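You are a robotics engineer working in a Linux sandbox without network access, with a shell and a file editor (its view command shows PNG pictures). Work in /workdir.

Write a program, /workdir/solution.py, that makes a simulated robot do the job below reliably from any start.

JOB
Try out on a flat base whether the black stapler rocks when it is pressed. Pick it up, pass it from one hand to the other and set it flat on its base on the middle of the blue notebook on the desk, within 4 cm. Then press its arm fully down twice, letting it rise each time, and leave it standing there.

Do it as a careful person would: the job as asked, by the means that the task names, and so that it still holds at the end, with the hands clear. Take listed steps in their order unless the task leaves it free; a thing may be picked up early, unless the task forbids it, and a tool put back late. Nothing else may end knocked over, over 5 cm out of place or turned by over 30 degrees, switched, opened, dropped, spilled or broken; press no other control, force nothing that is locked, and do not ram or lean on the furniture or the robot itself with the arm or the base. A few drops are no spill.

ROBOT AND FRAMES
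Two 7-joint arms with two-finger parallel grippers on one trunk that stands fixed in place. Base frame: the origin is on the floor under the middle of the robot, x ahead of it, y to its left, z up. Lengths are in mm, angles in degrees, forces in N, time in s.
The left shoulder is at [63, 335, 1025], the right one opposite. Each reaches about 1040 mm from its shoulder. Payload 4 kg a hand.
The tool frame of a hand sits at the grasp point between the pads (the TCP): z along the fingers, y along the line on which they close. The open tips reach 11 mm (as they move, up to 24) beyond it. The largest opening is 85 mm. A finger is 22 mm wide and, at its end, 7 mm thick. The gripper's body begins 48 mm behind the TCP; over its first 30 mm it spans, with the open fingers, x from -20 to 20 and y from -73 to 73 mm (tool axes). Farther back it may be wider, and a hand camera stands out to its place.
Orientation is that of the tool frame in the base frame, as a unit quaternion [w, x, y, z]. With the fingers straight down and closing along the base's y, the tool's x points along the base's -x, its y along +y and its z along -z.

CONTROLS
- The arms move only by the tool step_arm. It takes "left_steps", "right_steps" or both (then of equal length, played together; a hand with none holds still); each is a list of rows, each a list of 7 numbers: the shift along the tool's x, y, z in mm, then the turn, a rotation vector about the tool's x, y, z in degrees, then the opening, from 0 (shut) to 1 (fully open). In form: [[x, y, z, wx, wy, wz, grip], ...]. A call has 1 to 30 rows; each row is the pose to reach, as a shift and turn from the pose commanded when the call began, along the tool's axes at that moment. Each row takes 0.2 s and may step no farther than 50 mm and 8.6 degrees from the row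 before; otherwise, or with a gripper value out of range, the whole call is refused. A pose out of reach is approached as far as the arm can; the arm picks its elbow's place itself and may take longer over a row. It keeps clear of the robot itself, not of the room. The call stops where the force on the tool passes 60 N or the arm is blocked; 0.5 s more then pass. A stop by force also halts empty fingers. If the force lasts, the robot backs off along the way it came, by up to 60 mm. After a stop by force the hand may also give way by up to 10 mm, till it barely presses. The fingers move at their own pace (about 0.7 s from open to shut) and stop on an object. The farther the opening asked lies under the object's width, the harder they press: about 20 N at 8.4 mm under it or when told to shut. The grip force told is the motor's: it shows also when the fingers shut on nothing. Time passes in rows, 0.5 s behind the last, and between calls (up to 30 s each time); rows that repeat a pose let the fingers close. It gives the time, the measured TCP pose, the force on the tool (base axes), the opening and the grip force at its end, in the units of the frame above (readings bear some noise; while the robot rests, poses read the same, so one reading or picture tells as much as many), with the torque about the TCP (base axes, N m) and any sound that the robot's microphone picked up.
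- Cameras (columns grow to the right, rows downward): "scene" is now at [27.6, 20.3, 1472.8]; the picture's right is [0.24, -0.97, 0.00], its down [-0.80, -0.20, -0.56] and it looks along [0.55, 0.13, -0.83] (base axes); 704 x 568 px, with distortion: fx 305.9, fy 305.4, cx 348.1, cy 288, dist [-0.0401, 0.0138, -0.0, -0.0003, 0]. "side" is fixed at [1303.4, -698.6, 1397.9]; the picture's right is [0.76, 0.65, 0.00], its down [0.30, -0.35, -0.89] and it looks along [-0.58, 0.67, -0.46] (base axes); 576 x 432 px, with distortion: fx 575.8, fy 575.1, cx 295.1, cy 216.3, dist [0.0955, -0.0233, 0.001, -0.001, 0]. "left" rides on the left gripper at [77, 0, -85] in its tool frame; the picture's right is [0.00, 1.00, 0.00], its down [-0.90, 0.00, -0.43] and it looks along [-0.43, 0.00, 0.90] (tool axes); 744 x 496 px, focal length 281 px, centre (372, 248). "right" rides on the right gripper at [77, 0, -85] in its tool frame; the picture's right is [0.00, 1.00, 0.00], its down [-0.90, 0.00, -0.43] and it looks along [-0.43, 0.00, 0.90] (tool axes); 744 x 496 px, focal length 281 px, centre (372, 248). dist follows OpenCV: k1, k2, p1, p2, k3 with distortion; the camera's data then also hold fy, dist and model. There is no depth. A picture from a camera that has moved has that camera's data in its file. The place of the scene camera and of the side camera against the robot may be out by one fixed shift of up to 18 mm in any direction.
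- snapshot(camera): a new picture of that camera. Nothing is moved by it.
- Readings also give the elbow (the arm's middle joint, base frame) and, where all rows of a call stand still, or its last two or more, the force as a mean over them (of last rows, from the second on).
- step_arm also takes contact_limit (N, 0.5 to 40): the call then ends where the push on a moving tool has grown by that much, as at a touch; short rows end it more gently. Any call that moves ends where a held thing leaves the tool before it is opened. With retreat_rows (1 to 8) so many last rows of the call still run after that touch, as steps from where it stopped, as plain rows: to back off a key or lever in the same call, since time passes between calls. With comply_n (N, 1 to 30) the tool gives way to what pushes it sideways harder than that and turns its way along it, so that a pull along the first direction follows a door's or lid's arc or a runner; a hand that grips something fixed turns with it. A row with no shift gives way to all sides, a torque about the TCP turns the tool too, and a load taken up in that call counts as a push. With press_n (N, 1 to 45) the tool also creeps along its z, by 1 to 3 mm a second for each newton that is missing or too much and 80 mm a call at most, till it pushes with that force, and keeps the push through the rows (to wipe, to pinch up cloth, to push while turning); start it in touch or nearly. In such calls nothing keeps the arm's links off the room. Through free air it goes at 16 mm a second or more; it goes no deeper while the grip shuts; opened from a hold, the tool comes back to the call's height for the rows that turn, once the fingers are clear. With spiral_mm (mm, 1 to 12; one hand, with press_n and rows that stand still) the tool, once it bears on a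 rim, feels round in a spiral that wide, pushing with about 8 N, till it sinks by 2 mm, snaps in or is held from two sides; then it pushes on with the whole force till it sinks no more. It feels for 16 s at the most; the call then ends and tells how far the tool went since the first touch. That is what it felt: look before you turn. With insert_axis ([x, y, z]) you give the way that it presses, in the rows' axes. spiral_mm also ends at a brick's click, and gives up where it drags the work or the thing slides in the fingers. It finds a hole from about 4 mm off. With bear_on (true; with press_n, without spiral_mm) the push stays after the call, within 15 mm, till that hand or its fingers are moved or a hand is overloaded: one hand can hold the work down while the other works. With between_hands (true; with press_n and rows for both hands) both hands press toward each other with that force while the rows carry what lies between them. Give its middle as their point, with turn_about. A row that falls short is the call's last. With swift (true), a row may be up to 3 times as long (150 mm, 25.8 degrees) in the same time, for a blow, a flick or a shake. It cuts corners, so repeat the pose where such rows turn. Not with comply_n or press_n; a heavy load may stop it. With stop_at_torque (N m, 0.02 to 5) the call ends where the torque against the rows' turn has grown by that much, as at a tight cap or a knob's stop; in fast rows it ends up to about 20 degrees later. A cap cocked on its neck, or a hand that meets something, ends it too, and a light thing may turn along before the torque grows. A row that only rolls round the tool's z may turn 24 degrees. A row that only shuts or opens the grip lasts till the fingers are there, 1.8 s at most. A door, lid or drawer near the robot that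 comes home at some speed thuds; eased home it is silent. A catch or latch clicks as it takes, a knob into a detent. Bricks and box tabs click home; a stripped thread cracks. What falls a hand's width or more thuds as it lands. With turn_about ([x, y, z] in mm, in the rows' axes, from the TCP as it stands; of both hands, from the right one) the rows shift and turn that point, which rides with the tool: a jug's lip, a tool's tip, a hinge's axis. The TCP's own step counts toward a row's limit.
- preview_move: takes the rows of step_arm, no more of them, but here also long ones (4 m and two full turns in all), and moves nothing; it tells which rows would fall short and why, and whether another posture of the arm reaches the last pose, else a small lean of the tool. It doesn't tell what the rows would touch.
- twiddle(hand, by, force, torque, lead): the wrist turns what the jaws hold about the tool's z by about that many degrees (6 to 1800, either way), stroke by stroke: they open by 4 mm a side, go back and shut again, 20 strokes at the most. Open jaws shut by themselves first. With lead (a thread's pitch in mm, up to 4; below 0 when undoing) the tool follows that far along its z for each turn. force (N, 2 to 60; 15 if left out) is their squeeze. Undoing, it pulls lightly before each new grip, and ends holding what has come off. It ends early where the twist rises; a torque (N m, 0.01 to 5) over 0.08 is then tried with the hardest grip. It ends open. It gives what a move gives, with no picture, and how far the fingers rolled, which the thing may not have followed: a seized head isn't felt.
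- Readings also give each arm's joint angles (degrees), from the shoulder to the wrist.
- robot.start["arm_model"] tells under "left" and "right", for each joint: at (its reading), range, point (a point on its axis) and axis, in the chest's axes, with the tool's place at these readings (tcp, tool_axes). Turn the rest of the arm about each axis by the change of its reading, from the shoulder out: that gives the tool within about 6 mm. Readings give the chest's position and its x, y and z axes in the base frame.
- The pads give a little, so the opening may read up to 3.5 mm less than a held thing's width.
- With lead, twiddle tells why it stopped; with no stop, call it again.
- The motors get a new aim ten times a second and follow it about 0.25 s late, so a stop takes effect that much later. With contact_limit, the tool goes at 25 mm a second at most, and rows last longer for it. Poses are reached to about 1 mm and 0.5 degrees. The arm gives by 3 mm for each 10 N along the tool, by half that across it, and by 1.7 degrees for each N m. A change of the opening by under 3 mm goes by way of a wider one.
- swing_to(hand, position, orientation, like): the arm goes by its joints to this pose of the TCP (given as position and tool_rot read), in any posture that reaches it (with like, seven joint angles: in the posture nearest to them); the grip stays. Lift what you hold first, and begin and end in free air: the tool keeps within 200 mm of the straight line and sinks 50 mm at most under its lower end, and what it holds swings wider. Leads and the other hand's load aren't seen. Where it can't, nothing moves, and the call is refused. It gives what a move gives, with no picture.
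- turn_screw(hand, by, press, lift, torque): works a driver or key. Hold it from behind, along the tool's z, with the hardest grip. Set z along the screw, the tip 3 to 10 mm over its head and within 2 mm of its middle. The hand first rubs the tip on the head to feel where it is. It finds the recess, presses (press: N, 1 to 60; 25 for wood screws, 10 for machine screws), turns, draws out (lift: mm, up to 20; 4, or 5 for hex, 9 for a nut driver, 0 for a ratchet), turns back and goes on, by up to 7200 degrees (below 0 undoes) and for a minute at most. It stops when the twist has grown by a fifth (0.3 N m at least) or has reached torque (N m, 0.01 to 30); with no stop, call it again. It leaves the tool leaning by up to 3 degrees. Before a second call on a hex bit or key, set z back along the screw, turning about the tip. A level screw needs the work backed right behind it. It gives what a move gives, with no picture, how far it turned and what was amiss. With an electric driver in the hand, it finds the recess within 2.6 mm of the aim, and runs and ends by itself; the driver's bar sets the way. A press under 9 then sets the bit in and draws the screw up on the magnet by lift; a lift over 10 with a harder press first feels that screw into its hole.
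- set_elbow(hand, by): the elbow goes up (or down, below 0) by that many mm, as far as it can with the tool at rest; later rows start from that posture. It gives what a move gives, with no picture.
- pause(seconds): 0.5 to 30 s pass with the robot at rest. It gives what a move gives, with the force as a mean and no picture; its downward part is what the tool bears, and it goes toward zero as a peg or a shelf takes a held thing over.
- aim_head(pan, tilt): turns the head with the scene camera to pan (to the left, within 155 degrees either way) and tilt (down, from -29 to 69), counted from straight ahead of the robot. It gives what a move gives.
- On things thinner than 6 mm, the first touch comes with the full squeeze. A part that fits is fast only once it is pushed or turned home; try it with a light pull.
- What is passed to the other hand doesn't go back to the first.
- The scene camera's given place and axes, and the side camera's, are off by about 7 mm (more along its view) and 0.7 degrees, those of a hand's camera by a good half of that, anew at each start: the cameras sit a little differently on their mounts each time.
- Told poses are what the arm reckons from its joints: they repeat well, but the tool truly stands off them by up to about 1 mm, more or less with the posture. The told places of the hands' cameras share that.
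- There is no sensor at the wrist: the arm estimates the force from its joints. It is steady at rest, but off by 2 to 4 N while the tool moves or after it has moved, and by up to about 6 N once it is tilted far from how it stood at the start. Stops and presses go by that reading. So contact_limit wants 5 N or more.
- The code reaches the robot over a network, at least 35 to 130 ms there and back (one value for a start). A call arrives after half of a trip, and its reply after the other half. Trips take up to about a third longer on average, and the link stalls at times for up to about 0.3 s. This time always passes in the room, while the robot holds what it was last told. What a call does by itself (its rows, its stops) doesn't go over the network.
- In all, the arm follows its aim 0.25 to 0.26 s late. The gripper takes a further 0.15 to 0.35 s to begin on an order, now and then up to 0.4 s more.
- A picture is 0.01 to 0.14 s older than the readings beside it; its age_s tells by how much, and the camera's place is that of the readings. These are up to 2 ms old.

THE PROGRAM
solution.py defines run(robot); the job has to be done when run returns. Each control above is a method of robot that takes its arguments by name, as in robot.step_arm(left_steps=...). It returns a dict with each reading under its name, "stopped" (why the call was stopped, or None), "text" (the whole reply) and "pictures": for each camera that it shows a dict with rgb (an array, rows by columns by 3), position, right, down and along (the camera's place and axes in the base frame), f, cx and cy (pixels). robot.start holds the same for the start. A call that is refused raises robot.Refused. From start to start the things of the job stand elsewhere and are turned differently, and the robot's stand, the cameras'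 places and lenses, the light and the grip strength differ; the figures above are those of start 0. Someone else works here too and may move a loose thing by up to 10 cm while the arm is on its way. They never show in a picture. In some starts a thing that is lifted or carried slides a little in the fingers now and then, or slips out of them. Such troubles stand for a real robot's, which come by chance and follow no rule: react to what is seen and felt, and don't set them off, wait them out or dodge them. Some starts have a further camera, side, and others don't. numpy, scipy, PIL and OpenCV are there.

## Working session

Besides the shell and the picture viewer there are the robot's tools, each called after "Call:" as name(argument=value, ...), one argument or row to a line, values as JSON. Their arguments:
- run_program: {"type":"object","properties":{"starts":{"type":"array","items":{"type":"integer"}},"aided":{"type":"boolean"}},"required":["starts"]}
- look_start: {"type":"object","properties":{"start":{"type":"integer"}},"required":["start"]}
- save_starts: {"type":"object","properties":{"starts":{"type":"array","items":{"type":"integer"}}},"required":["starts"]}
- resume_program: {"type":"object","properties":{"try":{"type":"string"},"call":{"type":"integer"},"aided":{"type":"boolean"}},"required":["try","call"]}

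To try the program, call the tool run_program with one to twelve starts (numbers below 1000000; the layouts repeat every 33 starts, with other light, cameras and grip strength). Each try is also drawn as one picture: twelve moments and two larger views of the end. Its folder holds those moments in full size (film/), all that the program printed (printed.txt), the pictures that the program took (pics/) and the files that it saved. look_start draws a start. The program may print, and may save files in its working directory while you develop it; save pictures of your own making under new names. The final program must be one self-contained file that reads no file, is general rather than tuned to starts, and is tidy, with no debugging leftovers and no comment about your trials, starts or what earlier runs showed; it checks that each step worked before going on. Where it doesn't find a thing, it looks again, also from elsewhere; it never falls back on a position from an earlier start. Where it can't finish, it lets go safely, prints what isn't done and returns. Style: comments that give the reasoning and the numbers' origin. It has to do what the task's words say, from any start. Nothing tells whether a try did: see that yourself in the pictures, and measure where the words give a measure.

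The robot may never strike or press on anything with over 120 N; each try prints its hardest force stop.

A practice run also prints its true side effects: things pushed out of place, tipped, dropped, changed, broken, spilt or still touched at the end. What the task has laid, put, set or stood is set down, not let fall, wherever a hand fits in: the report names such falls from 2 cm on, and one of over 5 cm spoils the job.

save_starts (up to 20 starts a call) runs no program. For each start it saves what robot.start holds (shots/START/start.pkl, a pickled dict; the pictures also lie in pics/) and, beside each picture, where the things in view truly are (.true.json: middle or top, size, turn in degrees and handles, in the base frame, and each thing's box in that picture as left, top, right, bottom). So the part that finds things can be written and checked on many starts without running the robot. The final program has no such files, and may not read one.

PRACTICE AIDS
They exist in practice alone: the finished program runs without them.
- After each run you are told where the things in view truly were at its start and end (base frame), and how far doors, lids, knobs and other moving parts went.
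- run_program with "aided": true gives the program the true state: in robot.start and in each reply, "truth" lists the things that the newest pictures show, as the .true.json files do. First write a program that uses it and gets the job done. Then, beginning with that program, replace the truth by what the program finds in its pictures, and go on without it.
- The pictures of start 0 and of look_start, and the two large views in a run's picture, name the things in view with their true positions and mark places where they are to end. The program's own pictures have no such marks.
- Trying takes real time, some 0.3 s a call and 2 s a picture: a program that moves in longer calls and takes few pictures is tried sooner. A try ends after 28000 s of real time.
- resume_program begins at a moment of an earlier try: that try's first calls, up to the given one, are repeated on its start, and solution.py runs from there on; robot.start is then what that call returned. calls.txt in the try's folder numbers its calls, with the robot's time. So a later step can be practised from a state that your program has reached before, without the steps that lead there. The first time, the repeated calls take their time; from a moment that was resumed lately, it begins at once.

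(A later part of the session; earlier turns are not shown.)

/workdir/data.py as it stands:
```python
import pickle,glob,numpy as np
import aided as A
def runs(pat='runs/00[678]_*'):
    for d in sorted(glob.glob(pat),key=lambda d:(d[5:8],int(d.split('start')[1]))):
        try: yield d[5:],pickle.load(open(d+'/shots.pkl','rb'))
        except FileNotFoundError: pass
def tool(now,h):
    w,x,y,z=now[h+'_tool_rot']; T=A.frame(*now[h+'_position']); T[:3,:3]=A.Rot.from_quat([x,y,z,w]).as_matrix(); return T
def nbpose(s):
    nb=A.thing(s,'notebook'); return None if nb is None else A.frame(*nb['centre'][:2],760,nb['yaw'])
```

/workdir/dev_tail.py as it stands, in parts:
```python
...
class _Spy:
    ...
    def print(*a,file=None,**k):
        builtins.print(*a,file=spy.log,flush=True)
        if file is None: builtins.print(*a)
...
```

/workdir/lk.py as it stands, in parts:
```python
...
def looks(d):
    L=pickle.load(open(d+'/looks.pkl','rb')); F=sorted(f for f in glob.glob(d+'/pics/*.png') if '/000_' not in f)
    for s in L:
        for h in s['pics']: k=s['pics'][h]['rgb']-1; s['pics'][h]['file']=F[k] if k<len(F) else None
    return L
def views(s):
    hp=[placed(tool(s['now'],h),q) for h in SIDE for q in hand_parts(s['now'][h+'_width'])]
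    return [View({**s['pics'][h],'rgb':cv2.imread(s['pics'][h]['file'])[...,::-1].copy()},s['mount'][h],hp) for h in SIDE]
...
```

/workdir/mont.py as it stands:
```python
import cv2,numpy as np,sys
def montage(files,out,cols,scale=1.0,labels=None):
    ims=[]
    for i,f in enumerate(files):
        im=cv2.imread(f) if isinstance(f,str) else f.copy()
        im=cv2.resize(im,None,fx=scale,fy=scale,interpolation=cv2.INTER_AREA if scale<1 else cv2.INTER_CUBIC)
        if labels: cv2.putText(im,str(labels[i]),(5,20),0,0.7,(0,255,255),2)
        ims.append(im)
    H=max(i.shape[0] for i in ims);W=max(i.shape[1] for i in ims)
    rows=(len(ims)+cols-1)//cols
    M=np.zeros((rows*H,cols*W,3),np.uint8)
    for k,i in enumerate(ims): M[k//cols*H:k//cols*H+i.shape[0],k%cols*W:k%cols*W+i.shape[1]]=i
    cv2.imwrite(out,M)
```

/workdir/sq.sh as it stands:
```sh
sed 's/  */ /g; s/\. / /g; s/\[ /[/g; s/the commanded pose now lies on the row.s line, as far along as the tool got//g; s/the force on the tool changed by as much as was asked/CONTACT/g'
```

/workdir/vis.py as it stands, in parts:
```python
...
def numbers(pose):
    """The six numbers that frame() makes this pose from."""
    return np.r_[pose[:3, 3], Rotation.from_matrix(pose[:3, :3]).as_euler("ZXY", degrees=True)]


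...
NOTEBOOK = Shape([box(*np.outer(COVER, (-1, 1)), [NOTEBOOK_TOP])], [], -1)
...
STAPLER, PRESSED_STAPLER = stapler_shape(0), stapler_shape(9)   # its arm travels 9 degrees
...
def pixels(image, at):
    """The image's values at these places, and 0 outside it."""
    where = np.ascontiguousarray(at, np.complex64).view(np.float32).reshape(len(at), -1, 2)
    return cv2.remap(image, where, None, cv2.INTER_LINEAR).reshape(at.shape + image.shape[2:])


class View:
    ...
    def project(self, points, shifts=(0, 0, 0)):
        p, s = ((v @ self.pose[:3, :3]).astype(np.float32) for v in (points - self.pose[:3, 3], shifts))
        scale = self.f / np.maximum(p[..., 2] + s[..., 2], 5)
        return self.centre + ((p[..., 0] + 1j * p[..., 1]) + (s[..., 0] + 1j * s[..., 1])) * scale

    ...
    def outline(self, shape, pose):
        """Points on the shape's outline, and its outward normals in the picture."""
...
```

```bash
cd /workdir && cat src/10_geometry.py src/20_shapes.py src/30_vision.py src/40_finding.py
```

```text
"""Try out on the blue notebook whether the black stapler rocks when it is pressed.

One hand picks the stapler up by one end of its cap and passes it to the other, which
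stands it on the notebook's middle and presses its arm to the stop twice. Both things are
found, and followed from step to step, in the pictures of the two hand cameras. Where a
step doesn't work, the hands back off, look at the desk afresh and do what is left.

Lengths are in mm, angles in degrees, and poses are 4x4 matrices in the base frame.
"""
import itertools
from collections import namedtuple

import cv2
import numpy as np
from numpy.linalg import inv, norm
from scipy.spatial.transform import Rotation

SIDE = {"left": 1, "right": -1}
OTHER = {"left": "right", "right": "left"}


# ------------------------------------------------------------------- geometry

def frame(x=0, y=0, z=0, heading=0, roll=0, pitch=0):
    """A 4x4 pose, turned about z, x and y in that order. Arrays give a stack."""
    v = np.stack(np.broadcast_arrays(x, y, z, heading, roll, pitch), -1).astype(float)
    turn = Rotation.from_euler("ZXY", v[..., 3:].reshape(-1, 3), degrees=True)
    pose = np.zeros(v.shape[:-1] + (4, 4))
    pose[..., :3, :3] = turn.as_matrix().reshape(v.shape[:-1] + (3, 3))
    pose[..., :3, 3] = v[..., :3]
    pose[..., 3, 3] = 1
    return pose


def numbers(pose):
    """The six numbers that frame() makes this pose from."""
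    return np.r_[pose[:3, 3], Rotation.from_matrix(pose[:3, :3]).as_euler("ZXY", degrees=True)]


def step_between(start, end):
    """Shift and rotation vector from one pose to another, in the axes of the first."""
    step = inv(start) @ end
    return np.r_[step[:3, 3], Rotation.from_matrix(step[:3, :3]).as_rotvec(degrees=True)]


def near(a, b, mm, degrees):
    step = step_between(a, b)
    return norm(step[:3]) < mm and norm(step[3:]) < degrees


def placed(pose, points):
    return np.asarray(points) @ pose[:3, :3].T + pose[:3, 3]


def raised(pose, mm):
    return frame(z=mm) @ pose


def backed(tool, mm):
    return tool @ frame(z=-mm)


def tilt(pose):
    return np.degrees(np.arccos(np.clip(pose[..., 2, 2], -1, 1)))


def unit(v):
    return v / norm(v, axis=-1, keepdims=True)


def over(value, limit):
    return np.maximum(value - limit, 0)


def grid(*axes):
    return [a.ravel() for a in np.meshgrid(*axes, indexing="ij")]


# --------------------------------------------------------------------- shapes
# A shape has convex parts, given by their corners, that make its outline, and opaque ones
# that hide some of it. Its sign is 1 where it is darker or greyer than what is round it,
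# -1 where it is more coloured, and 0 where that varies. The sizes are those of the things
# themselves, and of the hand as its maker describes it.

Shape = namedtuple("Shape", "parts opaque sign")


def box(xs, ys, zs):
    return np.array(list(itertools.product(xs, ys, zs)), float)


def bar(sections):
    """A flat-bottomed bar with rounded shoulders, from (x, half width, bottom, top)."""
    angle = np.radians(np.arange(0, 181, 15))
    c, s = (np.sign(v) * np.abs(v) ** 0.53 for v in (np.cos(angle), np.sin(angle)))
    return np.vstack([np.c_[x + 0 * c, half * c, low + (top - low) * s]
                      for x, half, low, top in sections])


DESK = 760           # height of the desk top
NOTEBOOK_TOP = 13    # thickness of the notebook
COVER = (75, 105)    # half its width and length
NOTEBOOK = Shape([box(*np.outer(COVER, (-1, 1)), [NOTEBOOK_TOP])], [], -1)

# The stapler's origin lies under the middle of its base, and x points to its hinge.
FLANK = 19   # half its width
CAP = [(-67, 6.7, 47.3, 54), (-65.8, 12.2, 47.3, 54), (-58.4, 16.2, 46.8, 55.5), (-40, 17.6, 46.2, 56.6),
       (-15, 18, 44.2, 56.8), (12, 18, 40, 53.7), (42, 17.6, 35, 47.3), (69, 16.3, 28.6, 40.8)]
BASE = [(-74, 8, 0, 6), (-72, 14.5, 0, 8), (-64, FLANK, 0, 8),
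        (64, FLANK, 0, 8), (72, 14.5, 0, 8), (74, 8, 0, 6)]
HINGE = frame(58, 0, 24)


def stapler_shape(arm_turn):
    arm = HINGE @ frame(pitch=-arm_turn) @ inv(HINGE)
    parts = [bar(BASE), box((38, 64), (-17.5, 17.5), (8, 32)), placed(arm, bar(CAP))]
    # The magazine is chrome: it hides what lies behind it, but has no steady outline.
    magazine = np.vstack([box([-67], (-10, 10), (34, 46)), box([45], (-10, 10), (20, 32))])
    return Shape(parts, parts + [placed(arm, magazine)], 1)


STAPLER, PRESSED_STAPLER = stapler_shape(0), stapler_shape(9)   # its arm travels 9 degrees

# What a hand's camera sees of its fully open pads: the inner faces and the light sides.
PADS = Shape([box((-9.7, 9.7), [s * 42.1], (-26.7, 9.7)) for s in (-1, 1)]
             + [box([9.4], (s * 45, s * 50.5), (-26.7, 9.7)) for s in (-1, 1)], [], 0)


def tip_reach(width):
    """How far the fingertips stand beyond the TCP: they swing forward as they close."""
    return np.interp(width, (0, 34, 60, 85), (24, 22.5, 18.5, 11))


def hand_parts(width):
    """What a hand hides from the cameras, as convex parts in its tool frame."""
    tip, half = tip_reach(width), width / 2
    parts = [box((-20, 20), (-42, 42), (-95, -55)),      # palm
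             box((-39, 39), (-39, 39), (-350, -92)),     # body and wrist
             box((38, 102), (-15, 15), (-120, -78)),     # camera on its bracket
             box((36, 88), (-43, 43), (-158, -133)),     # housing behind the camera
             box((-56, -33), (-15, 15), (-115, -76))]    # box opposite the camera
    for s in (-1, 1):
        parts.append(box((-11, 11), (s * half, s * (half + 14)), (tip - 40, tip)))
        parts.append(np.vstack([box((-13, 13), (s * (half + 3), s * (half + 27)), [tip - 42]),
                                box((-20, 20), (s * 5, s * 70), (-85, -62))]))
    return parts


# --------------------------------------------------------------------- vision
# Things are found by laying their outline on the edges of the hand cameras' pictures.
# Places and directions in a picture are complex numbers: column + 1j * row.

def edge_field(rgb, blur):
    """Two measures of the edge at each pixel, both of length 1 on a clear edge's crest.

    The first points from dark grey to light or coloured. The second is a squared slope,
    which has no sign, and so still holds where gloss lights up the stapler's rim.
    """
    # Differences of logarithms depend neither on the light nor on the colour cast.
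    red, green, blue = cv2.split(np.log(rgb.astype(np.float32) + 12))
    window = np.ones((2 * round(2 * blur) + 1,) * 2)
    grain = 0.04 / blur   # slopes under 4 % a pixel are wood grain or sensor noise

    def slope(channel):
        down, right = np.gradient(cv2.GaussianBlur(channel, (0, 0), blur))
        return right + 1j * down

    # Colour counts several times over: the blue cover is hardly lighter than the stapler.
    signed = slope(green + 3.5 * np.abs(red - blue))
    signed /= np.hypot(cv2.dilate(np.abs(signed), window), grain)
    squared = slope(green) ** 2 + slope(2 * (red - blue)) ** 2
    squared /= cv2.dilate(np.abs(squared), window) + grain ** 2
    return np.dstack([signed.real, signed.imag, squared.real, squared.imag])


def agreement(field, at, normals, sign):
    """1 where an edge of that sign crosses the normal; 0 on average elsewhere."""
    edge, n = pixels(field, at), normals.astype(np.complex64)
    signed = edge[..., 0] * n.real + edge[..., 1] * n.imag
    squared = edge[..., 2] * (n * n).real + edge[..., 3] * (n * n).imag
    return (sign * signed * np.abs(signed) + squared) / 2


def pixels(image, at):
    """The image's values at these places, and 0 outside it."""
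    where = np.ascontiguousarray(at, np.complex64).view(np.float32).reshape(len(at), -1, 2)
    return cv2.remap(image, where, None, cv2.INTER_LINEAR).reshape(at.shape + image.shape[2:])


class View:
    """One picture with its camera. What the robot's own parts cover is left out."""

    def __init__(self, picture, mount, robot_parts):
        told = frame(*picture["position"])
        told[:3, :3] = np.c_[picture["right"], picture["down"], picture["along"]]
        self.pose = told @ mount
        self.f, self.centre = float(picture["f"]), complex(picture["cx"], picture["cy"])
        self.rgb = picture["rgb"]
        self.shown = 1 - cv2.dilate(self.cover(robot_parts), np.ones((9, 9)))
        # The soft edges are wide enough not to slip through the meshes of a search.
        self.edges, self.soft_edges = (edge_field(self.rgb, blur) * self.shown[..., None]
                                       for blur in (1.2, 2.5))

    def project(self, points, shifts=(0, 0, 0)):
        p, s = ((v @ self.pose[:3, :3]).astype(np.float32) for v in (points - self.pose[:3, 3], shifts))
        scale = self.f / np.maximum(p[..., 2] + s[..., 2], 5)
        return self.centre + ((p[..., 0] + 1j * p[..., 1]) + (s[..., 0] + 1j * s[..., 1])) * scale

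    def cover(self, parts):
        mask = np.zeros(self.rgb.shape[:2], np.uint8)
        for part in parts:
            if placed(inv(self.pose), part)[:, 2].mean() > 25:   # else it is behind the lens
                at = self.project(part).round()
                cv2.fillConvexPoly(mask, cv2.convexHull(np.c_[at.real, at.imag].astype(np.int32)), 1)
        return mask

    def outline(self, shape, pose):
        """Points on the shape's outline, and its outward normals in the picture."""
        points, normals = [], []
        for part in (placed(pose, p) for p in shape.parts):
            at = self.project(part)
            ring = cv2.convexHull(np.c_[at.real, at.imag].astype(np.float32), returnPoints=False)
            ring = np.append(ring, ring[0])
            sides = np.diff(at[ring])
            # A third of the points go to the bends, as only these fix a bar lengthwise.
            bends = np.abs(np.angle(sides / np.roll(sides, 1))) / (2 * np.pi)
            length = np.r_[0, np.cumsum(np.abs(sides) + bends * np.abs(sides).sum() / 2)]
            marks = np.arange(1, length[-1], max(3, length[-1] / 120))
            index = np.interp(marks, length, np.arange(len(ring)))
            k, share = index.astype(int), index[:, None] % 1
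            points.append(part[ring[k]] * (1 - share) + part[ring[k + 1]] * share)
            normals.append(-1j * sides[k] / np.abs(sides[k]))
        points, normals = np.vstack(points), np.concatenate(normals)
        own = self.cover([placed(pose, p) for p in shape.opaque])
        keep = pixels(own, self.project(points) + 2 * normals) == 0
        return points[keep], normals[keep]


def search(views, shape, guesses, shifts, keep):
    """Slide each guess over the shifts, and keep those that lie best on the soft edges.

    The cameras disagree by a few pixels, so each picks on its own as well as all together.
    """
    scores, best = [], []
    for guess in guesses:
        each = []
        for view in views:
            points, normals = (v[::3] for v in view.outline(shape, guess))
            at = view.project(points, shifts[:, None])
            each.append(agreement(view.soft_edges, at, normals, shape.sign).mean(1))
        each.append(sum(each))
        scores.append(np.max(each, 1))
        best.append(np.argmax(each, 1))
    chosen = {(k, best[k][judge]) for judge, column in enumerate(np.transpose(scores))
              for k in np.argsort(-column)[:keep]}
    return [frame(*shifts[shift]) @ guesses[k] for k, shift in chosen]


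def fit(views, shape, guess, doubt):
    """Pull the outline onto ever nearer edges by least squares; gives (score, pose).

    doubt tells how far each of the guess's six numbers may be off. The score is about
    the share of the visible outline that lies on an edge.
    """
    pose, nudges = guess, frame(*np.eye(6))
    # Each picture may also slide by 2 pixels or so, for the error in its camera's aim.
    slides = np.zeros(len(views), complex)
    doubt = np.r_[doubt, [2, 2] * len(views)]
    for reach in (5, 4, 3, 2, 2, 1.5, 1.5, 1.5):   # pixels
        slopes, scores = [np.diag(1 / doubt)], []
        gaps = [np.r_[numbers(inv(pose) @ guess), -slides.view(float)] / doubt]
        offsets = np.arange(-np.ceil(2.5 * reach), np.ceil(2.5 * reach) + 1)
        for view, slide, own in zip(views, slides, np.eye(len(views))):
            points, normals = view.outline(shape, pose)
            at, across = view.project(points)[:, None], normals[:, None]
            shown = pixels(view.shown, at)
            match = agreement(view.edges, at + slide + across * offsets, across, shape.sign)
            belief = shown * over(match, 0) ** 2 * np.exp(-0.5 * (offsets / reach) ** 2)
            belief *= np.abs(offsets - offsets[belief.argmax(1), None]) <= 1
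            scores.append(match[:, offsets == 0][shown > 0])
            weight = np.sqrt(belief.max(1)) / (1.5 * reach)
            nudged = np.stack([view.project(placed(n, points)) for n in pose @ nudges @ inv(pose)], 1)
            slopes.append(np.c_[((nudged - at) / across).real, (across * own).view(float)] * weight[:, None])
            gaps.append(belief @ offsets / (belief.sum(1) + 1e-9) * weight)
        step = np.linalg.lstsq(np.vstack(slopes), np.concatenate(gaps), rcond=None)[0]
        pose, slides = pose @ frame(*step[:6]), slides + step[6:].view(complex)
    scores = np.concatenate(scores)
    return scores.sum() / (len(scores) + 20), pose


def best_fit(views, shape, guesses, shifts, doubt, keep=3):
    fits = [fit(views, shape, pose, doubt) for pose in search(views, shape, guesses, shifts, keep)]
    return max(fits, key=lambda f: f[0])


def square(reach, step):
    """Level shifts of up to reach to each side."""
    span = np.arange(-reach, reach + 1, step)
    return box(span, span, [0])


def camera_mount(picture, tool):
    """How a hand's camera sits off its told place, from where it sees the open pads."""
    view = View(picture, np.eye(4), [])
    guesses = tool @ frame(*grid(*[(-8, 0, 8)] * 3))
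    shifts = box(*[np.arange(-3.5, 4)] * 3) @ tool[:3, :3].T
    _, seen = best_fit([view], PADS, guesses, shifts, (4, 4, 4, 0.05, 0.05, 0.05))
    return inv(view.pose) @ tool @ inv(seen) @ view.pose


# ------------------------------------------------------------- finding things

# An outline scores 0.4 to 0.7 on its own thing in the open, and about 0.3 at best on others.
FOUND = 0.35
FOLLOWED = 0.27   # enough where the stapler is expected: hands and their shadows cost some
IN_HAND = 0.2     # enough where the fingers feel it too

FLAT = (8, 8, 1, 8, 0.5, 0.5)    # doubts for a thing that rests flat on a known surface,
FLANKED = (4, 1, 4, 1, 1.5, 5)   # for one whose flank bears on the pads or on the desk,
ROCKING = (2, 2, 1, 1, 3, 3)     # for one that keeps its place, but may tilt,
FREE = (8, 8, 8, 8, 5, 5)        # and for one that may be anyhow


def all_over_desk(poses):
    """These poses in each of the 200 mm cells that cover what the arms reach."""
    cells = frame(*grid((550, 750, 950), range(-450, 551, 200), [DESK]))
    return (cells[:, None] @ poses).reshape(-1, 4, 4)


def blue_share(views, notebook):
    """How much of the cover's visible part has over 1.3 times as much blue as red."""
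    cover = placed(raised(notebook, NOTEBOOK_TOP), square(60, 10))
    blue = []
    for view in views:
        at = view.project(cover)
        rgb = pixels(view.rgb, at)[pixels(view.shown, at) > 0]
        blue.extend(rgb[:, 2] > 1.3 * rgb[:, 0])
    return sum(blue) / (len(blue) + 1)


def find_notebook(views):
    guesses = all_over_desk(frame(heading=np.arange(0, 180, 6)))
    fits = [fit(views, NOTEBOOK, pose, FLAT) for pose in search(views, NOTEBOOK, guesses, square(100, 5), 6)]
    score, pose = max(fits, key=lambda f: f[0] * blue_share(views, f[1]))
    return pose if score > FOUND and blue_share(views, pose) > 0.4 else None


def over_notebook(notebook, points):
    return (np.abs(placed(inv(notebook), points)[..., :2]) < COVER).all(-1)


def lying(stapler):
    return tilt(stapler) > 45


def find_stapler(views, notebook):
    """Search the whole desk for the stapler, standing or lying on either side."""
    headings = range(0, 360, 10)
    postures = ((frame(heading=headings), FLAT), (frame(0, 0, FLANK, *grid(headings, (-90, 90))), FLANKED))
    _, pose = max((best_fit(views, STAPLER, all_over_desk(poses), square(100, 5), doubt, keep=8)
                   for poses, doubt in postures), key=lambda f: f[0])
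    if notebook is not None and over_notebook(notebook, pose[:3, 3]):
        pose = search(views, STAPLER, [raised(pose, NOTEBOOK_TOP)], square(30, 2), 1)[0]
    score, pose = follow(views, pose, held=False)
    return pose if score > FOUND else None


def follow(views, expected, held):
    """Fit the stapler near where it is expected; gives (score, pose).

    A fit that may also tilt it, as on an edge or twisted in the fingers, has more ways
    to please the picture, so it has to be a tenth better to be believed.
    """
    cap = frame(z=45)   # the cap makes most of the outline, so the guesses turn about it

    def turned(*angles):
        return expected @ cap @ frame(0, 0, 0, *grid(*angles)) @ inv(cap)

    span, rolls = np.arange(-14, 15, 2), range(-24, 25, 8)
    if held or lying(expected):
        shifts = box(span, (-1, 0, 1), span) @ expected[:3, :3].T
        plain = best_fit(views, STAPLER, turned([0], [0], range(-21, 22, 3)), shifts, FLANKED)
        tilted = best_fit(views, STAPLER, turned([0], rolls, range(-20, 21, 5)), shifts, FREE)
    else:
        plain = best_fit(views, STAPLER, turned(range(-9, 10, 3), [0], [0]), square(14, 2), FLAT)
        tilted = best_fit(views, STAPLER, turned((-4, 0, 4), rolls, (-8, -4, 0, 4, 8)),
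                          box(span, span, range(-10, 11, 5)), FREE)
    return tilted if tilted[0] > 1.1 * plain[0] else plain
```

```bash
cd /workdir && cat runs/020_start239/printed.txt; cat runs/020_start239/log.txt | sh sq.sh | cut -c1-150 | tail -n +45 | head -130; grep -a "CONTACT" runs/020_start230/log.txt | head -2; cat dev_tail.py
```

```text
Setback: the stapler slipped out of the fingers.
Setback: the stapler has left the notebook's middle.
Setback: the right arm fell short of its goal.
Done: the stapler stands 2 mm from the notebook's middle, and wasn't seen to rock when pressed.
elbow 423 low scores [0.34, 0.36, 0.37]
78 step_ l 599 156 797 35 0 12 | F 0 0 -1 w 34.7 | j 11 55 -3 68 -7 66 -45 | e 397 268 1269 
80 step_ l 599 156 862 35 0 12 | F 1 0 -4 w 34.7 | j 12 50 -3 65 -7 73 -46 | e 376 271 1297 
 follow 0.37 [568.6, 135.2, 824.1, 34.5, -0.2, -1.0] d [0.4, -0.0, -1.2, -0.1, -0.0, -0.8]
== hand_over
82 step_ l 585 109 863 62 0 13 | F 2 0 -2 w 34.7 | j 17 46 2 73 -15 64 -71 | e 351 247 1317 
84 step_ l 572 62 863 90 0 13 | F 0 1 -3 w 34.7 | j 26 43 8 80 -22 55 -98 | e 320 211 1334 
86 step_ r 504 -202 1042 38 0 -43 | F -1 -1 0 w 75.3 | j 11 2 12 122 -54 32 80 | e 77 -332 1445 
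87 step_ r 538 -143 984 64 0 -47 | F -2 -1 2 w 75.3 | j 4 22 9 113 -70 50 119 | e 217 -325 1415 
89 step_ r 572 -86 926 90 0 -52 | F -2 -3 1 w 75.3 | j 2 42 3 91 -62 66 128 | e 344 -325 1335 
 follow 0.52 [571.5, 23.7, 825.2, 89.6, 0.2, 0.4] d [-0.5, 0.4, 0.6, -0.3, 0.3, 0.5]
90 step_ r 571 -62 908 90 0 -52 | F -1 -1 2 w 75.3 | j 4 44 2 92 -64 63 129 | e 353 -315 1327 
 follow 0.53 [571.9, 23.7, 825.3, 89.7, 0.1, 0.2] d [0.0, -0.2, -0.0, 0.0, -0.1, -0.2]
94 step_ r 571 -15 872 89 0 -52 | F -2 -1 1 w 75.3 | j 8 48 0 92 -68 56 131 | e 371 -294 1305 
 follow 0.49 [571.8, 22.6, 826.7, 89.7, 0.1, 1.2] d [-1.2, -0.1, 1.4, -0.0, -0.0, 1.0]
97 step_ r 572 -15 872 89 0 -52 | F -3 -1 0 w 35.6 | j 8 48 0 92 -68 56 131 | e 372 -294 1305 
98 step_ l 572 62 863 90 0 13 | F -1 -2 0 w 75.3 | j 26 43 8 80 -22 55 -98 | e 319 211 1334 
100 step_ l 572 77 931 90 0 13 | F 0 -1 -1 w 75.3 | j 25 37 10 77 -20 64 -100 | e 294 227 1359 
 follow 0.55 [571.9, 22.2, 824.7, 89.6, 0.2, -1.2] d [-0.3, 0.1, -1.6, -0.1, 0.2, -2.6]
102 step_ l 546 123 973 65 0 1 | F 2 0 1 w 75.3 | j 28 33 9 75 -6 73 -84 | e 266 228 1377 
104 step_ l 522 168 1015 39 0 -12 | F 2 -1 -1 w 75.3 | j 31 22 7 86 9 67 -67 | e 199 252 1414 
105 step_ l 495 214 1058 14 0 -25 | F 1 -2 1 w 75.3 | j 30 6 5 104 19 52 -48 | e 101 313 1443 
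107 step_ l 471 261 1100 -12 0 -38 | F 2 -1 1 w 75.3 | j 34 -12 22 118 7 34 -4 | e -5 381 1437 
== set_on_notebook
110 step_ r 688 -99 859 62 0 -51 | F 0 -1 0 w 35.6 | j 3 49 2 92 -83 44 127 | e 379 -317 1299 
112 step_ r 802 -183 844 35 0 -51 | F -2 -1 0 w 35.6 | j 4 53 5 85 -100 29 121 | e 397 -312 1276 
 follow 0.61 [833.5, -163.1, 799.9, 35.0, -0.3, 2.9] d [0.8, -1.2, 3.2, 0.2, -0.5, 3.0]
 find_notebook [828.5, -160.4, 759.4, 87.6, 0.2, -0.0]
115 step_ r 797 -182 828 35 1 -53 | F 0 -1 2 w 35.6 | j 3 55 5 88 -111 32 133 | e 405 -316 1265 
118 step_ r 797 -182 816 35 0 -54 | F -1 -2 3 w 35.6 | j 4 57 5 88 -115 33 137 | e 411 -314 1256 
120 step_ r 796 -182 812 34 1 -53 | F -2 -1 0 w 75.3 | j 4 57 5 88 -115 33 136 | e 412 -313 1254 
122 step_ r 783 -191 914 34 1 -53 | F 0 -2 -1 w 75.3 | j 2 45 4 90 -97 30 118 | e 358 -325 1322 
 follow 0.65 [829.4, -160.2, 774.4, 34.9, 0.1, 0.4] d [0.4, -0.2, 1.0, -0.2, -0.1, 0.0]
== press_twice
125 step_ r 791 -187 920 35 0 -34 | F 0 0 0 w 0.0 | j 18 49 29 70 -57 47 65 | e 364 -237 1301 
126 step_ r 798 -182 926 35 0 -15 | F 1 -2 0 w 0.0 | j 17 62 38 32 -42 80 37 | e 419 -225 1218 
 follow 0.64 [829.6, -159.0, 775.4, 34.7, -0.1, 0.4] d [0.9, 0.9, 1.0, -0.2, -0.1, 0.0]
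 find_notebook [827.8, -161.2, 758.8, 87.2, 0.2, -0.0]
 fit up 0.63 tilt 2.7
 fit down 0.48 tilt 2.4
== press
130 step_ r 801 -178 867 35 0 -15 | F 2 -1 0 w 0.0 | j 18 64 36 38 -42 72 40 | e 424 -215 1202 
131 pause r 801 -178 867 35 0 -15 | F 1 -1 1 w 0.0 | j 18 64 36 38 -42 72 40 | e 424 -215 1203 
135 step_ r 796 -181 841 35 0 -16 | F -1 -2 16 w 0.0 | j 20 64 37 44 -44 67 43 | e 421 -207 1202 
136 pause r 796 -181 841 35 0 -16 | F -1 -2 16 w 0.0 | j 20 65 37 44 -44 67 43 | e 421 -207 1202 
 fit down 0.58 tilt 1.2
140 step_ r 806 -176 891 35 0 -15 | F 0 0 0 w 0.0 | j 18 65 37 32 -42 77 37 | e 426 -221 1201 
 follow 0.64 [829.2, -159.1, 776.3, 34.8, -0.1, 0.4] d [-0.4, 0.2, 0.9, 0.0, -0.0, 0.0]
 find_notebook [827.6, -160.7, 758.7, 87.2, 0.2, -0.0]
 fit up 0.63 tilt 0.9
 fit down 0.44 tilt 0.6
== press
143 step_ r 800 -178 868 35 0 -15 | F 2 -3 2 w 0.0 | j 19 64 36 39 -42 72 40 | e 422 -214 1205 
144 pause r 800 -178 868 35 0 -15 | F 2 -2 2 w 0.0 | j 19 64 36 38 -42 72 40 | e 422 -214 1205 
148 step_ r 795 -182 841 35 0 -16 | F -2 -2 14 w 0.0 | j 20 64 37 45 -44 67 44 | e 420 -206 1204 
149 pause r 795 -182 841 35 0 -16 | F -1 -2 14 w 0.0 | j 20 64 37 45 -44 67 43 | e 420 -206 1204 
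150 step_ r 796 -182 841 35 0 -16 | F -4 -2 19 w 0.0 | j 20 64 37 45 -44 67 43 | e 420 -206 1204 
151 pause r 796 -182 841 35 0 -16 | F -4 -2 18 w 0.0 | j 20 64 37 45 -44 67 44 | e 420 -206 1204 
 fit down 0.58 tilt 0.8
155 step_ r 805 -175 892 35 0 -15 | F 1 -2 0 w 0.0 | j 18 64 37 33 -42 76 37 | e 425 -220 1204 
 follow 0.66 [829.5, -159.6, 776.7, 34.8, -0.2, 0.5] d [-0.0, -0.7, 0.4, 0.1, -0.1, 0.1]
 find_notebook [827.9, -161.5, 758.4, 87.2, 0.1, -0.0]
 fit up 0.63 tilt 0.9
 fit down 0.45 tilt 0.6
158 step_ r 805 -175 942 35 0 -15 | F 0 0 1 w 0.0 | j 16 64 37 24 -41 84 33 | e 426 -234 1209 
== survey
159 step_ l 470 260 1100 -12 0 -38 | F 1 0 1 w 85.2 | j 34 -12 21 118 7 35 -4 | e -6 381 1437 
161 step_ r 693 -204 996 27 0 -23 | F 1 -2 1 w 85.2 | j 30 37 41 76 -40 59 44 | e 285 -208 1359 
163 step_ r 582 -232 1047 20 0 -30 | F -2 -1 0 w 85.2 | j 46 15 49 102 -32 43 38 | e 144 -255 1430 
165 step_ r 470 -260 1101 12 0 -38 | F 1 -3 -1 w 85.2 | j 48 -14 31 119 16 35 -13 | e 1 -405 1435 
 find_notebook [829.7, -160.5, 760.0, 87.2, 0.2, 0.0]
 follow 0.43 [1065.1, 597.8, 760.0, -150.8, -0.0, 0.0] d [-17.3, -0.2, 0.0, 0.2, -0.0, 0.0]
 find_stapler [1065.1, 597.8, 760.0, -150.8, -0.0, 0.0]
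Setback: the stapler has left the notebook's middle.
== back_off
== survey
175 step_ l 470 260 1100 -12 0 -38 | F 1 -1 0 w 85.2 | j 34 -12 21 118 7 35 -4 | e -6 381 1437 
176 step_ r 470 -259 1100 12 0 -38 | F 2 -3 1 w 85.2 | j 48 -14 32 119 15 35 -12 | e 1 -406 1434 
 find_notebook [830.5, -160.4, 760.1, 87.2, 0.2, 0.0]
 follow 0.43 [1066.8, 598.4, 760.0, -150.4, -0.0, 0.0] d [-17.9, 0.1, 0.0, 0.3, -0.0, 0.0]
 find_stapler [1066.8, 598.4, 760.0, -150.4, -0.0, 0.0]
== pick_up
187 step_ l 470 350 1100 -12 0 -38 | F 0 -1 2 w 85.2 | j 37 -15 41 118 -2 37 19 | e -18 398 1433 
188 step_ l 469 440 1101 -12 0 -38 | F 0 -2 3 w 85.2 | j 47 -17 65 114 -7 41 37 | e -15 423 1428 
191 set_e l 469 440 1101 -12 0 -38 | F 1 0 1 w 85.2 | j 4 -6 35 114 -31 46 60 | e 20 339 1444 
192 step_ r 546 -146 1065 14 7 -41 | F 0 -2 0 w 75.3 | j 53 5 36 114 -15 22 5 | e 90 -302 1444 
194 step_ r 622 -32 1031 17 13 -44 | F -1 0 1 w 75.3 | j 42 21 20 102 -42 15 23 | e 180 -231 1416 
196 step_ r 697 82 997 19 20 -47 | F -1 -1 0 w 75.3 | j 36 37 9 85 -50 12 24 | e 268 -184 1360 
197 step_ r 772 196 962 22 26 -50 | F 0 -3 0 w 75.3 | j 40 55 13 58 -54 18 17 | e 331 -113 1263 
199 step_ r 838 293 933 24 31 -54 | F -1 -2 0 w 75.3 | j 37 84 34 2 -48 36 -21 | e 399 -84 1069 
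201 step_ r 838 294 932 24 31 -54 | F 0 -1 0 w 75.3 | j 37 84 34 2 -48 36 -21 | e 399 -85 1065 
202 step_ r 838 295 932 24 32 -54 | F 0 -1 0 w 75.3 | j 37 84 34 1 -48 36 -21 | e 399 -84 1065 
203 step_ r 838 296 931 25 32 -54 | F 0 -2 -1 w 75.3 | j 37 84 34 1 -48 36 -21 | e 400 -85 1063 
205 step_ r 838 297 930 24 32 -54 | F -1 -3 1 w 75.3 | j 37 84 34 2 -49 35 -21 | e 398 -83 1065 
206 step_ r 838 298 929 25 32 -54 | F -1 -2 0 w 75.3 | j 37 84 35 2 -50 35 -21 | e 399 -83 1062 
208 step_ r 838 299 929 25 32 -55 | F -2 -1 -1 w 75.3 | j 37 85 35 2 -49 35 -21 | e 398 -83 1061 
209 step_ r 839 300 928 25 32 -55 | F -1 -2 1 w 75.3 | j 37 85 35 1 -50 34 -21 | e 399 -83 1059 
210 step_ r 838 301 928 25 32 -55 | F 0 -2 1 w 75.3 | j 37 85 35 1 -50 34 -21 | e 399 -83 1058 
211 step_ r 838 301 928 25 32 -55 | F 0 -2 1 w 75.3 | j 37 85 35 1 -50 34 -21 | e 399 -83 1058 
212 step_ r 838 302 927 25 32 -55 | F 0 -2 0 w 75.3 | j 37 85 35 1 -50 34 -21 | e 399 -82 1057 
Setback: the right arm fell short of its goal.
== back_off
213 step_ r 838 302 927 25 32 -55 | F 0 -2 0 w 75.3 | j 37 85 35 1 -50 34 -21 | e 399 -82 1057 
215 step_ r 802 264 975 25 32 -55 | F 1 -2 0 w 75.3 | j 41 64 17 42 -59 20 12 | e 350 -85 1206 
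== survey
216 step_ l 470 350 1100 -12 0 -38 | F 1 1 1 w 85.2 | j 6 -10 17 118 -19 38 35 | e -13 343 1439 
218 step_ l 471 260 1100 -12 0 -38 | F 1 2 1 w 85.2 | j 5 -10 -2 118 -6 34 8 | e -13 342 1439 
219 step_ r 736 159 1000 23 26 -52 | F -2 -2 0 w 85.2 | j 36 46 5 73 -65 11 34 | e 306 -158 1319 
222 step_ r 669 56 1026 20 20 -48 | F 0 -1 1 w 85.2 | j 37 31 11 92 -58 12 33 | e 235 -204 1386 
223 step_ r 602 -50 1051 17 13 -45 | F 1 -3 0 w 85.2 | j 44 17 24 106 -44 17 26 | e 153 -247 1427 
226 step_ r 536 -154 1075 15 6 -42 | F 0 -3 0 w 85.2 | j 59 2 42 115 -10 22 2 | e 76 -318 1445 
227 step_ r 470 -261 1100 12 0 -38 | F 0 -2 0 w 85.2 | j 54 -14 36 119 19 36 -15 | e 5 -416 1433 
 find_notebook [831.1, -161.9, 759.9, 87.2, 0.2, 0.1]
 follow 0.63 [832.1, -160.9, 774.7, 34.6, -0.1, 0.3] d [0.5, -3.2, 0.3, -1.3, -0.1, 0.2]
 find_stapler [832.1, -160.9, 774.7, 34.6, -0.1, 0.3]
== pick_up
239 step_ r 571 -241 1035 20 0 -38 | F -1 0 2 w 75.3 | j 55 12 62 114 -51 32 59 | e 122 -256 1434 
242 step_ r 670 -223 973 27 0 -39 | F 0 0 2 w 75.3 | j 33 31 46 102 -74 41 82 | e 250 -214 1382 
244 step_ r 771 -203 906 34 0 -40 | F 1 -2 0 w 75.3 | j 23 48 39 83 -80 47 86 | e 354 -213 1302 
 follow 0.66 [829.4, -159.5, 775.3, 34.9, -0.2, 0.3] d [-1.4, 2.6, 0.7, 0.2, -0.1, 0.1]
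246 step_ r 769 -201 866 35 0 -40 | F -1 0 2 w 75.3 | j 22 51 37 85 -85 45 93 | e 369 -212 1285 
 follow 0.67 [829.2, -159.7, 775.5, 34.8, -0.2, 0.4] d [-0.4, -0.0, 0.1, -0.1, -0.0, 0.1]
250 step_ r 800 -180 822 35 0 -40 | F 1 0 1 w 75.3 | j 21 58 34 78 -87 43 91 | e 397 -205 1244 
 follow 0.62 [829.9, -159.5, 774.9, 34.9, -0.2, 0.5] d [0.7, -0.3, -0.6, 0.1, -0.0, 0.1]
252 step_ r 800 -180 822 35 0 -40 | F 1 0 1 w 35.6 | j 21 58 34 78 -87 42 91 | e 397 -205 1244 
255 step_ r 800 -180 872 35 0 -40 | F 0 -1 -2 w 35.6 | j 23 54 38 76 -82 46 85 | e 380 -203 1267 
 follow 0.48 [829.5, -158.8, 825.5, 35.3, 0.1, 0.8] d [0.3, 0.7, 0.1, -0.1, 0.5, 0.3]
== set_on_notebook
257 step_ r 798 -177 845 25 0 -40 | F 1 -3 -2 w 35.6 | j 27 55 37 82 -88 35 83 | e 372 -180 1264 
 follow 0.55 [831.1, -160.9, 798.0, 25.0, 0.3, -0.3] d [0.3, 0.6, -0.9, 0.0, 0.2, -0.3]
 find_notebook [828.6, -160.4, 758.8, 87.6, 0.3, -0.0]


# ======================= development wrapper (not in the final file)
import pickle as _pk
_run=run
def _thing(r,n): return next((t for t in r.get('truth',[]) if t['name']==n),None)
class _Spy:
    def __init__(s,robot): s.r=robot; s.start=robot.start; s.Refused=robot.Refused; s.log=open('log.txt','w'); s.elb=0; s.truth=None
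    def __getattr__(s,name):
        def call(**kw):
            try: r=getattr(s.r,name)(**kw)
            except s.Refused as e: print('REFUSED',name,e,file=s.log,flush=True); raise
            if 'truth' in r: s.truth=r['truth']
            if name in('snapshot','preview_move'): return r
            h=kw.get('hand') or ('left' if 'left_steps' in kw else 'right')
            T=frame(*r[h+'_position']); T[:3,:3]=Rotation.from_quat(np.roll(r[h+'_tool_rot'],-1)).as_matrix()
            s.elb=max(s.elb,r['left_elbow'][1],-r['right_elbow'][1]) if r['time']>12 else 0
            st,a=_thing(r,'stapler'),_thing(r,'stapler arm'); I=lambda v:' '.join('%d'%round(x) for x in v)
            print('%.0f'%r['time'],name[:5],h[0],I(numbers(T@DOWN)),'| F',I(r[h+'_ft_force']),'w',r[h+'_width'],'| j',I(r[h+'_joint angles']),'| e',I(r[h+'_elbow']),r['stopped'] or '',('| S '+I(st['centre'])+' %s %s arm %s'%(st['yaw'],st['tilt'],a and a['now'])) if st else '',file=s.log,flush=True)
            return r
        return call
def run(robot):
    global follow,find_stapler,find_notebook,print,fit
    import builtins
    spy=_Spy(robot); shots=[]; low=[1]
    def print(*a,file=None,**k):
        builtins.print(*a,file=spy.log,flush=True)
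        if file is None: builtins.print(*a)
    N=lambda T:None if T is None else numbers(T).round(1).tolist()
    f0,f1,f2,l0,p0=follow,find_stapler,find_notebook,Rig.look,Rig.picture
    def follow(v,e,held):
        r=f0(v,e,held); print('   follow %.2f'%r[0],N(r[1]),'d',N(inv(e)@r[1]),file=spy.log); shots[-1].update(expected=e,held=held,found=r); low.append(r[0]); return r
    f3=fit
    def fit(v,sh,g,d):
        r=f3(v,sh,g,d)
        if d is ROCKING: print('   fit',sh is STAPLER and 'up' or 'down','%.2f tilt %.1f'%(r[0],tilt(r[1])),file=spy.log)
        return r
    def find_stapler(v,n): r=f1(v,n); print('   find_stapler',N(r),file=spy.log); return r
    def find_notebook(v): r=f2(v); print('   find_notebook',N(r),file=spy.log); shots[-1]['nb']=r; return r
    def look(s): shots.append(dict(pics={},now={k:v for k,v in s.now.items() if k!='pictures'},mount=dict(s.mount),tag=tag[-1])); r=l0(s); shots[-1]['truth']=spy.truth or []; return r
    def picture(s,h):
        p=p0(s,h); cnt[0]+=1
        if shots: shots[-1]['pics'][h]={**p,'rgb':cnt[0]}
        return p
    Rig.look,Rig.picture=look,picture; tag=['']; cnt=[0]
    for n in ('survey','pick_up','hand_over','set_on_notebook','press','press_twice','back_off','stand_up'):
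        if hasattr(Job,n):
            def w(s,*a,_f=getattr(Job,n),_n=n): tag.append(_n); print('==',_n,file=spy.log); return _f(s,*a)
            setattr(Job,n,w)
    if '_hook' in globals(): _hook(spy)
    try: _run(spy)
    finally:
        _pk.dump(shots,open('looks.pkl','wb')); print('elbow %d low scores'%spy.elb,np.sort(low)[:3].round(2).tolist())
```

```bash
cd /workdir && cat lk.py; cat t2.py; python3 -c "
import pickle
L=pickle.load(open('runs/020_start239/looks.pkl','rb'))
for i,s in enumerate(L): print(i,s['tag'], round(s['found'][0],2) if 'found' in s else None)
" | tr '\n' ';'
```

```text
import pickle,glob,sys,cv2,numpy as np
from data import tool,A
from vis import *
from mont import montage
np.set_printoptions(suppress=True,linewidth=160,precision=1)
def looks(d):
    L=pickle.load(open(d+'/looks.pkl','rb')); F=sorted(f for f in glob.glob(d+'/pics/*.png') if '/000_' not in f)
    for s in L:
        for h in s['pics']: k=s['pics'][h]['rgb']-1; s['pics'][h]['file']=F[k] if k<len(F) else None
    return L
def views(s):
    hp=[placed(tool(s['now'],h),q) for h in SIDE for q in hand_parts(s['now'][h+'_width'])]
    return [View({**s['pics'][h],'rgb':cv2.imread(s['pics'][h]['file'])[...,::-1].copy()},s['mount'][h],hp) for h in SIDE]
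def crop(v,poses,size=440,shape=None,minspan=130):
    shape=shape or STAPLER; poses=[p for p in poses if p is not None]
    at=v.project(placed(poses[0],np.vstack(shape.parts))).astype(complex); c=(at.real.max()+at.real.min())/2+1j*(at.imag.max()+at.imag.min())/2; k=.9*size/max(np.ptp(at.real),np.ptp(at.imag),minspan); h=size/2
    im=cv2.warpAffine((255*(v.rgb[...,::-1]/255)**.7).astype(np.uint8),np.array([[k,0,h-k*c.real],[0,k,h-k*c.imag]]),(size,size),flags=cv2.INTER_CUBIC)
    for T,col in zip(poses,((0,255,0),(0,0,255),(255,255,0))):
        at=v.project(v.outline(shape,T)[0])
        for u in (at[pixels(v.shown,at)>0]-c)*k+h+h*1j: cv2.circle(im,(round(u.real),round(u.imag)),1,col,-1)
    return im
if __name__=='__main__':
    L=looks(glob.glob('runs/'+sys.argv[1])[-1]); ims=[];lab=[]
    print([(i,s['tag'][:6],round(s['now']['time'])) for i,s in enumerate(L)][:24])
    for i in map(int,sys.argv[2:]):
        s=L[i]
        for v in views(s): ims.append(crop(v,[s['found'][1],A.true_pose(s)],640) if 'found' in s else v.rgb[...,::-1]); lab.append('%d %s'%(i,s['tag']))
    montage(ims,'viz/m.png',2 if len(ims)<5 else 4,1 if len(ims)<5 else .7,lab)
from lk import *
import time
for r in sorted(glob.glob('runs/012_*')):
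    L=looks(r); s=L[-1]; V=views(s); t=time.time(); nb=find_notebook(V); st=find_stapler(V,nb)
    print(r[-3:],numbers(st),numbers(nb)[:2],round(norm((st-nb)[:2,3])),round(time.time()-t,1))
0 survey 0.52;1 pick_up 0.49;2 pick_up 0.43;3 pick_up 0.34;4 pick_up 0.36;5 survey 0.44;6 pick_up 0.46;7 pick_up 0.45;8 pick_up 0.41;9 pick_up 0.37;10 hand_over 0.52;11 hand_over 0.53;12 hand_over 0.49;13 hand_over 0.55;14 set_on_notebook 0.61;15 set_on_notebook 0.65;16 press_twice 0.64;17 press None;18 press 0.64;19 press None;20 press 0.66;21 survey 0.43;22 survey 0.43;23 survey 0.63;24 pick_up 0.66;25 pick_up 0.67;26 pick_up 0.62;27 pick_up 0.48;28 set_on_notebook 0.55;29 set_on_notebook 0.66;30 press_twice 0.65;31 press None;32 press 0.65;33 press None;34 press 0.66;35 survey 0.66;
```

```bash
cd /workdir && cat > t4.py <<'E'
from lk import *
L=looks('runs/020_start239'); s=L[21]; V=views(s)
ims=[]
for v in V:
    im=(255*(v.rgb[...,::-1]/255)**.7).astype(np.uint8).copy()
    for T,col in ((s['found'][1],(0,0,255)),(L[20]['found'][1],(0,255,0))):
        at=v.project(v.outline(STAPLER,T)[0]); 
        print(len(at),(pixels(v.shown,at)>0).sum())
        for u in at: cv2.circle(im,(round(u.real),round(u.imag)),1,col,-1)
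    ims.append(im)
montage(ims,'viz/m.png',2,1,['l','r'])
E
python3 t4.py
```

```text
165 145
138 138
200 0
115 115
```

View /workdir/viz/m.png

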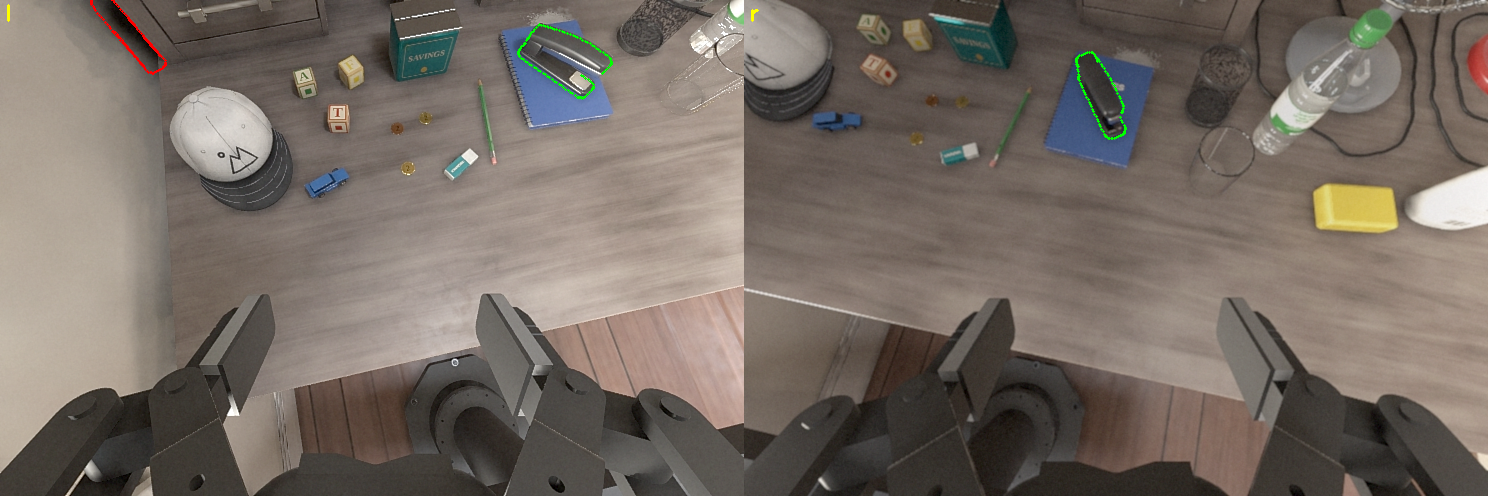

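```bash
cd /workdir && cat > t5.py <<'E'
from lk import *
rows={}
for r in sorted(glob.glob('runs/01[128]_*')+glob.glob('runs/020_*')):
    try: L=looks(r)
    except Exception as e: continue
    s=L[0]; V=views(s); T=s['found'][1]; st=int(r.split('start')[1])
    sh=[round(float((pixels(v.shown,v.project(v.outline(STAPLER,T)[0]))>0).mean()),2) for v in V]
    sn=[round(float((pixels(v.shown,v.project(v.outline(NOTEBOOK,s['nb'])[0]))>0).mean()),2) for v in V]
    rows[st%33]=(st,numbers(T)[[0,1,3]].round(),round(s['found'][0],2),sh,numbers(s['nb'])[:2].round(),sn)
for k in sorted(rows): print(k,*rows[k])
E
python3 t5.py
```

```text
0 231 [724. 354.  58.] 0.59 [1.0, 1.0] [767.   5.] [1.0, 1.0]
1 100 [640. 360. -41.] 0.6 [1.0, 0.78] [693. -16.] [1.0, 1.0]
2 134 [ 799.  287. -108.] 0.53 [1.0, 1.0] [ 799. -341.] [1.0, 1.0]
3 234 [729. 127. -60.] 0.63 [1.0, 1.0] [ 716. -232.] [1.0, 1.0]
4 235 [814.  37.  19.] 0.65 [1.0, 1.0] [ 775. -206.] [1.0, 1.0]
5 236 [ 670.  159. -158.] 0.55 [1.0, 1.0] [ 835. -121.] [1.0, 1.0]
6 138 [810. 202.  92.] 0.62 [1.0, 1.0] [ 767. -176.] [1.0, 1.0]
7 238 [776. 119. 144.] 0.63 [1.0, 1.0] [ 680. -180.] [1.0, 1.0]
8 239 [546. 175.   7.] 0.52 [1.0, 1.0] [ 834. -162.] [1.0, 1.0]
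9 273 [598. -73.  72.] 0.58 [1.0, 1.0] [ 822. -152.] [1.0, 1.0]
10 208 [733. 149. -18.] 0.63 [1.0, 1.0] [ 824. -118.] [1.0, 1.0]
11 209 [796. 145.   1.] 0.62 [1.0, 1.0] [ 686. -112.] [1.0, 1.0]
12 210 [681. 331.  82.] 0.53 [1.0, 1.0] [726. -23.] [1.0, 1.0]
13 145 [ 771.   46. -139.] 0.52 [1.0, 1.0] [ 733. -204.] [1.0, 1.0]
14 146 [729.  76.  10.] 0.6 [1.0, 1.0] [ 723. -104.] [1.0, 1.0]
15 213 [ 805.  246. -121.] 0.58 [1.0, 1.0] [ 916. -122.] [0.87, 1.0]
16 214 [ 789.  225. -108.] 0.55 [1.0, 1.0] [ 854. -172.] [1.0, 1.0]
17 215 [636. 160.  48.] 0.51 [1.0, 1.0] [706. -50.] [1.0, 1.0]
18 216 [ 828.  318. -177.] 0.45 [1.0, 1.0] [930. -77.] [0.82, 1.0]
19 217 [823. 187. 173.] 0.47 [1.0, 1.0] [ 740. -124.] [1.0, 1.0]
20 218 [ 848.  298. -176.] 0.61 [1.0, 1.0] [ 717. -218.] [1.0, 1.0]
21 219 [831.  71.  93.] 0.59 [1.0, 1.0] [ 786. -330.] [1.0, 1.0]
22 154 [767. 370. 165.] 0.59 [1.0, 1.0] [744.  63.] [1.0, 1.0]
23 221 [795.  73. -77.] 0.61 [1.0, 1.0] [ 904. -182.] [1.0, 1.0]
24 156 [788. 410. -12.] 0.56 [1.0, 1.0] [848.  54.] [1.0, 1.0]
25 124 [730.  29. -10.] 0.57 [1.0, 1.0] [ 698. -271.] [1.0, 1.0]
26 125 [ 800.  155. -174.] 0.55 [1.0, 1.0] [ 737. -260.] [1.0, 1.0]
27 126 [658. 114. -81.] 0.63 [1.0, 1.0] [ 708. -250.] [1.0, 1.0]
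28 127 [844. 191.  10.] 0.57 [1.0, 1.0] [ 857. -118.] [1.0, 1.0]
29 128 [ 718.  110. -161.] 0.61 [1.0, 1.0] [ 816. -161.] [1.0, 1.0]
30 228 [875. 130.  94.] 0.61 [1.0, 1.0] [ 872. -125.] [1.0, 1.0]
31 229 [ 755.    1. -165.] 0.55 [1.0, 1.0] [ 825. -247.] [1.0, 1.0]
32 230 [930. -71. 173.] 0.58 [0.79, 1.0] [ 850. -364.] [0.97, 1.0]
```

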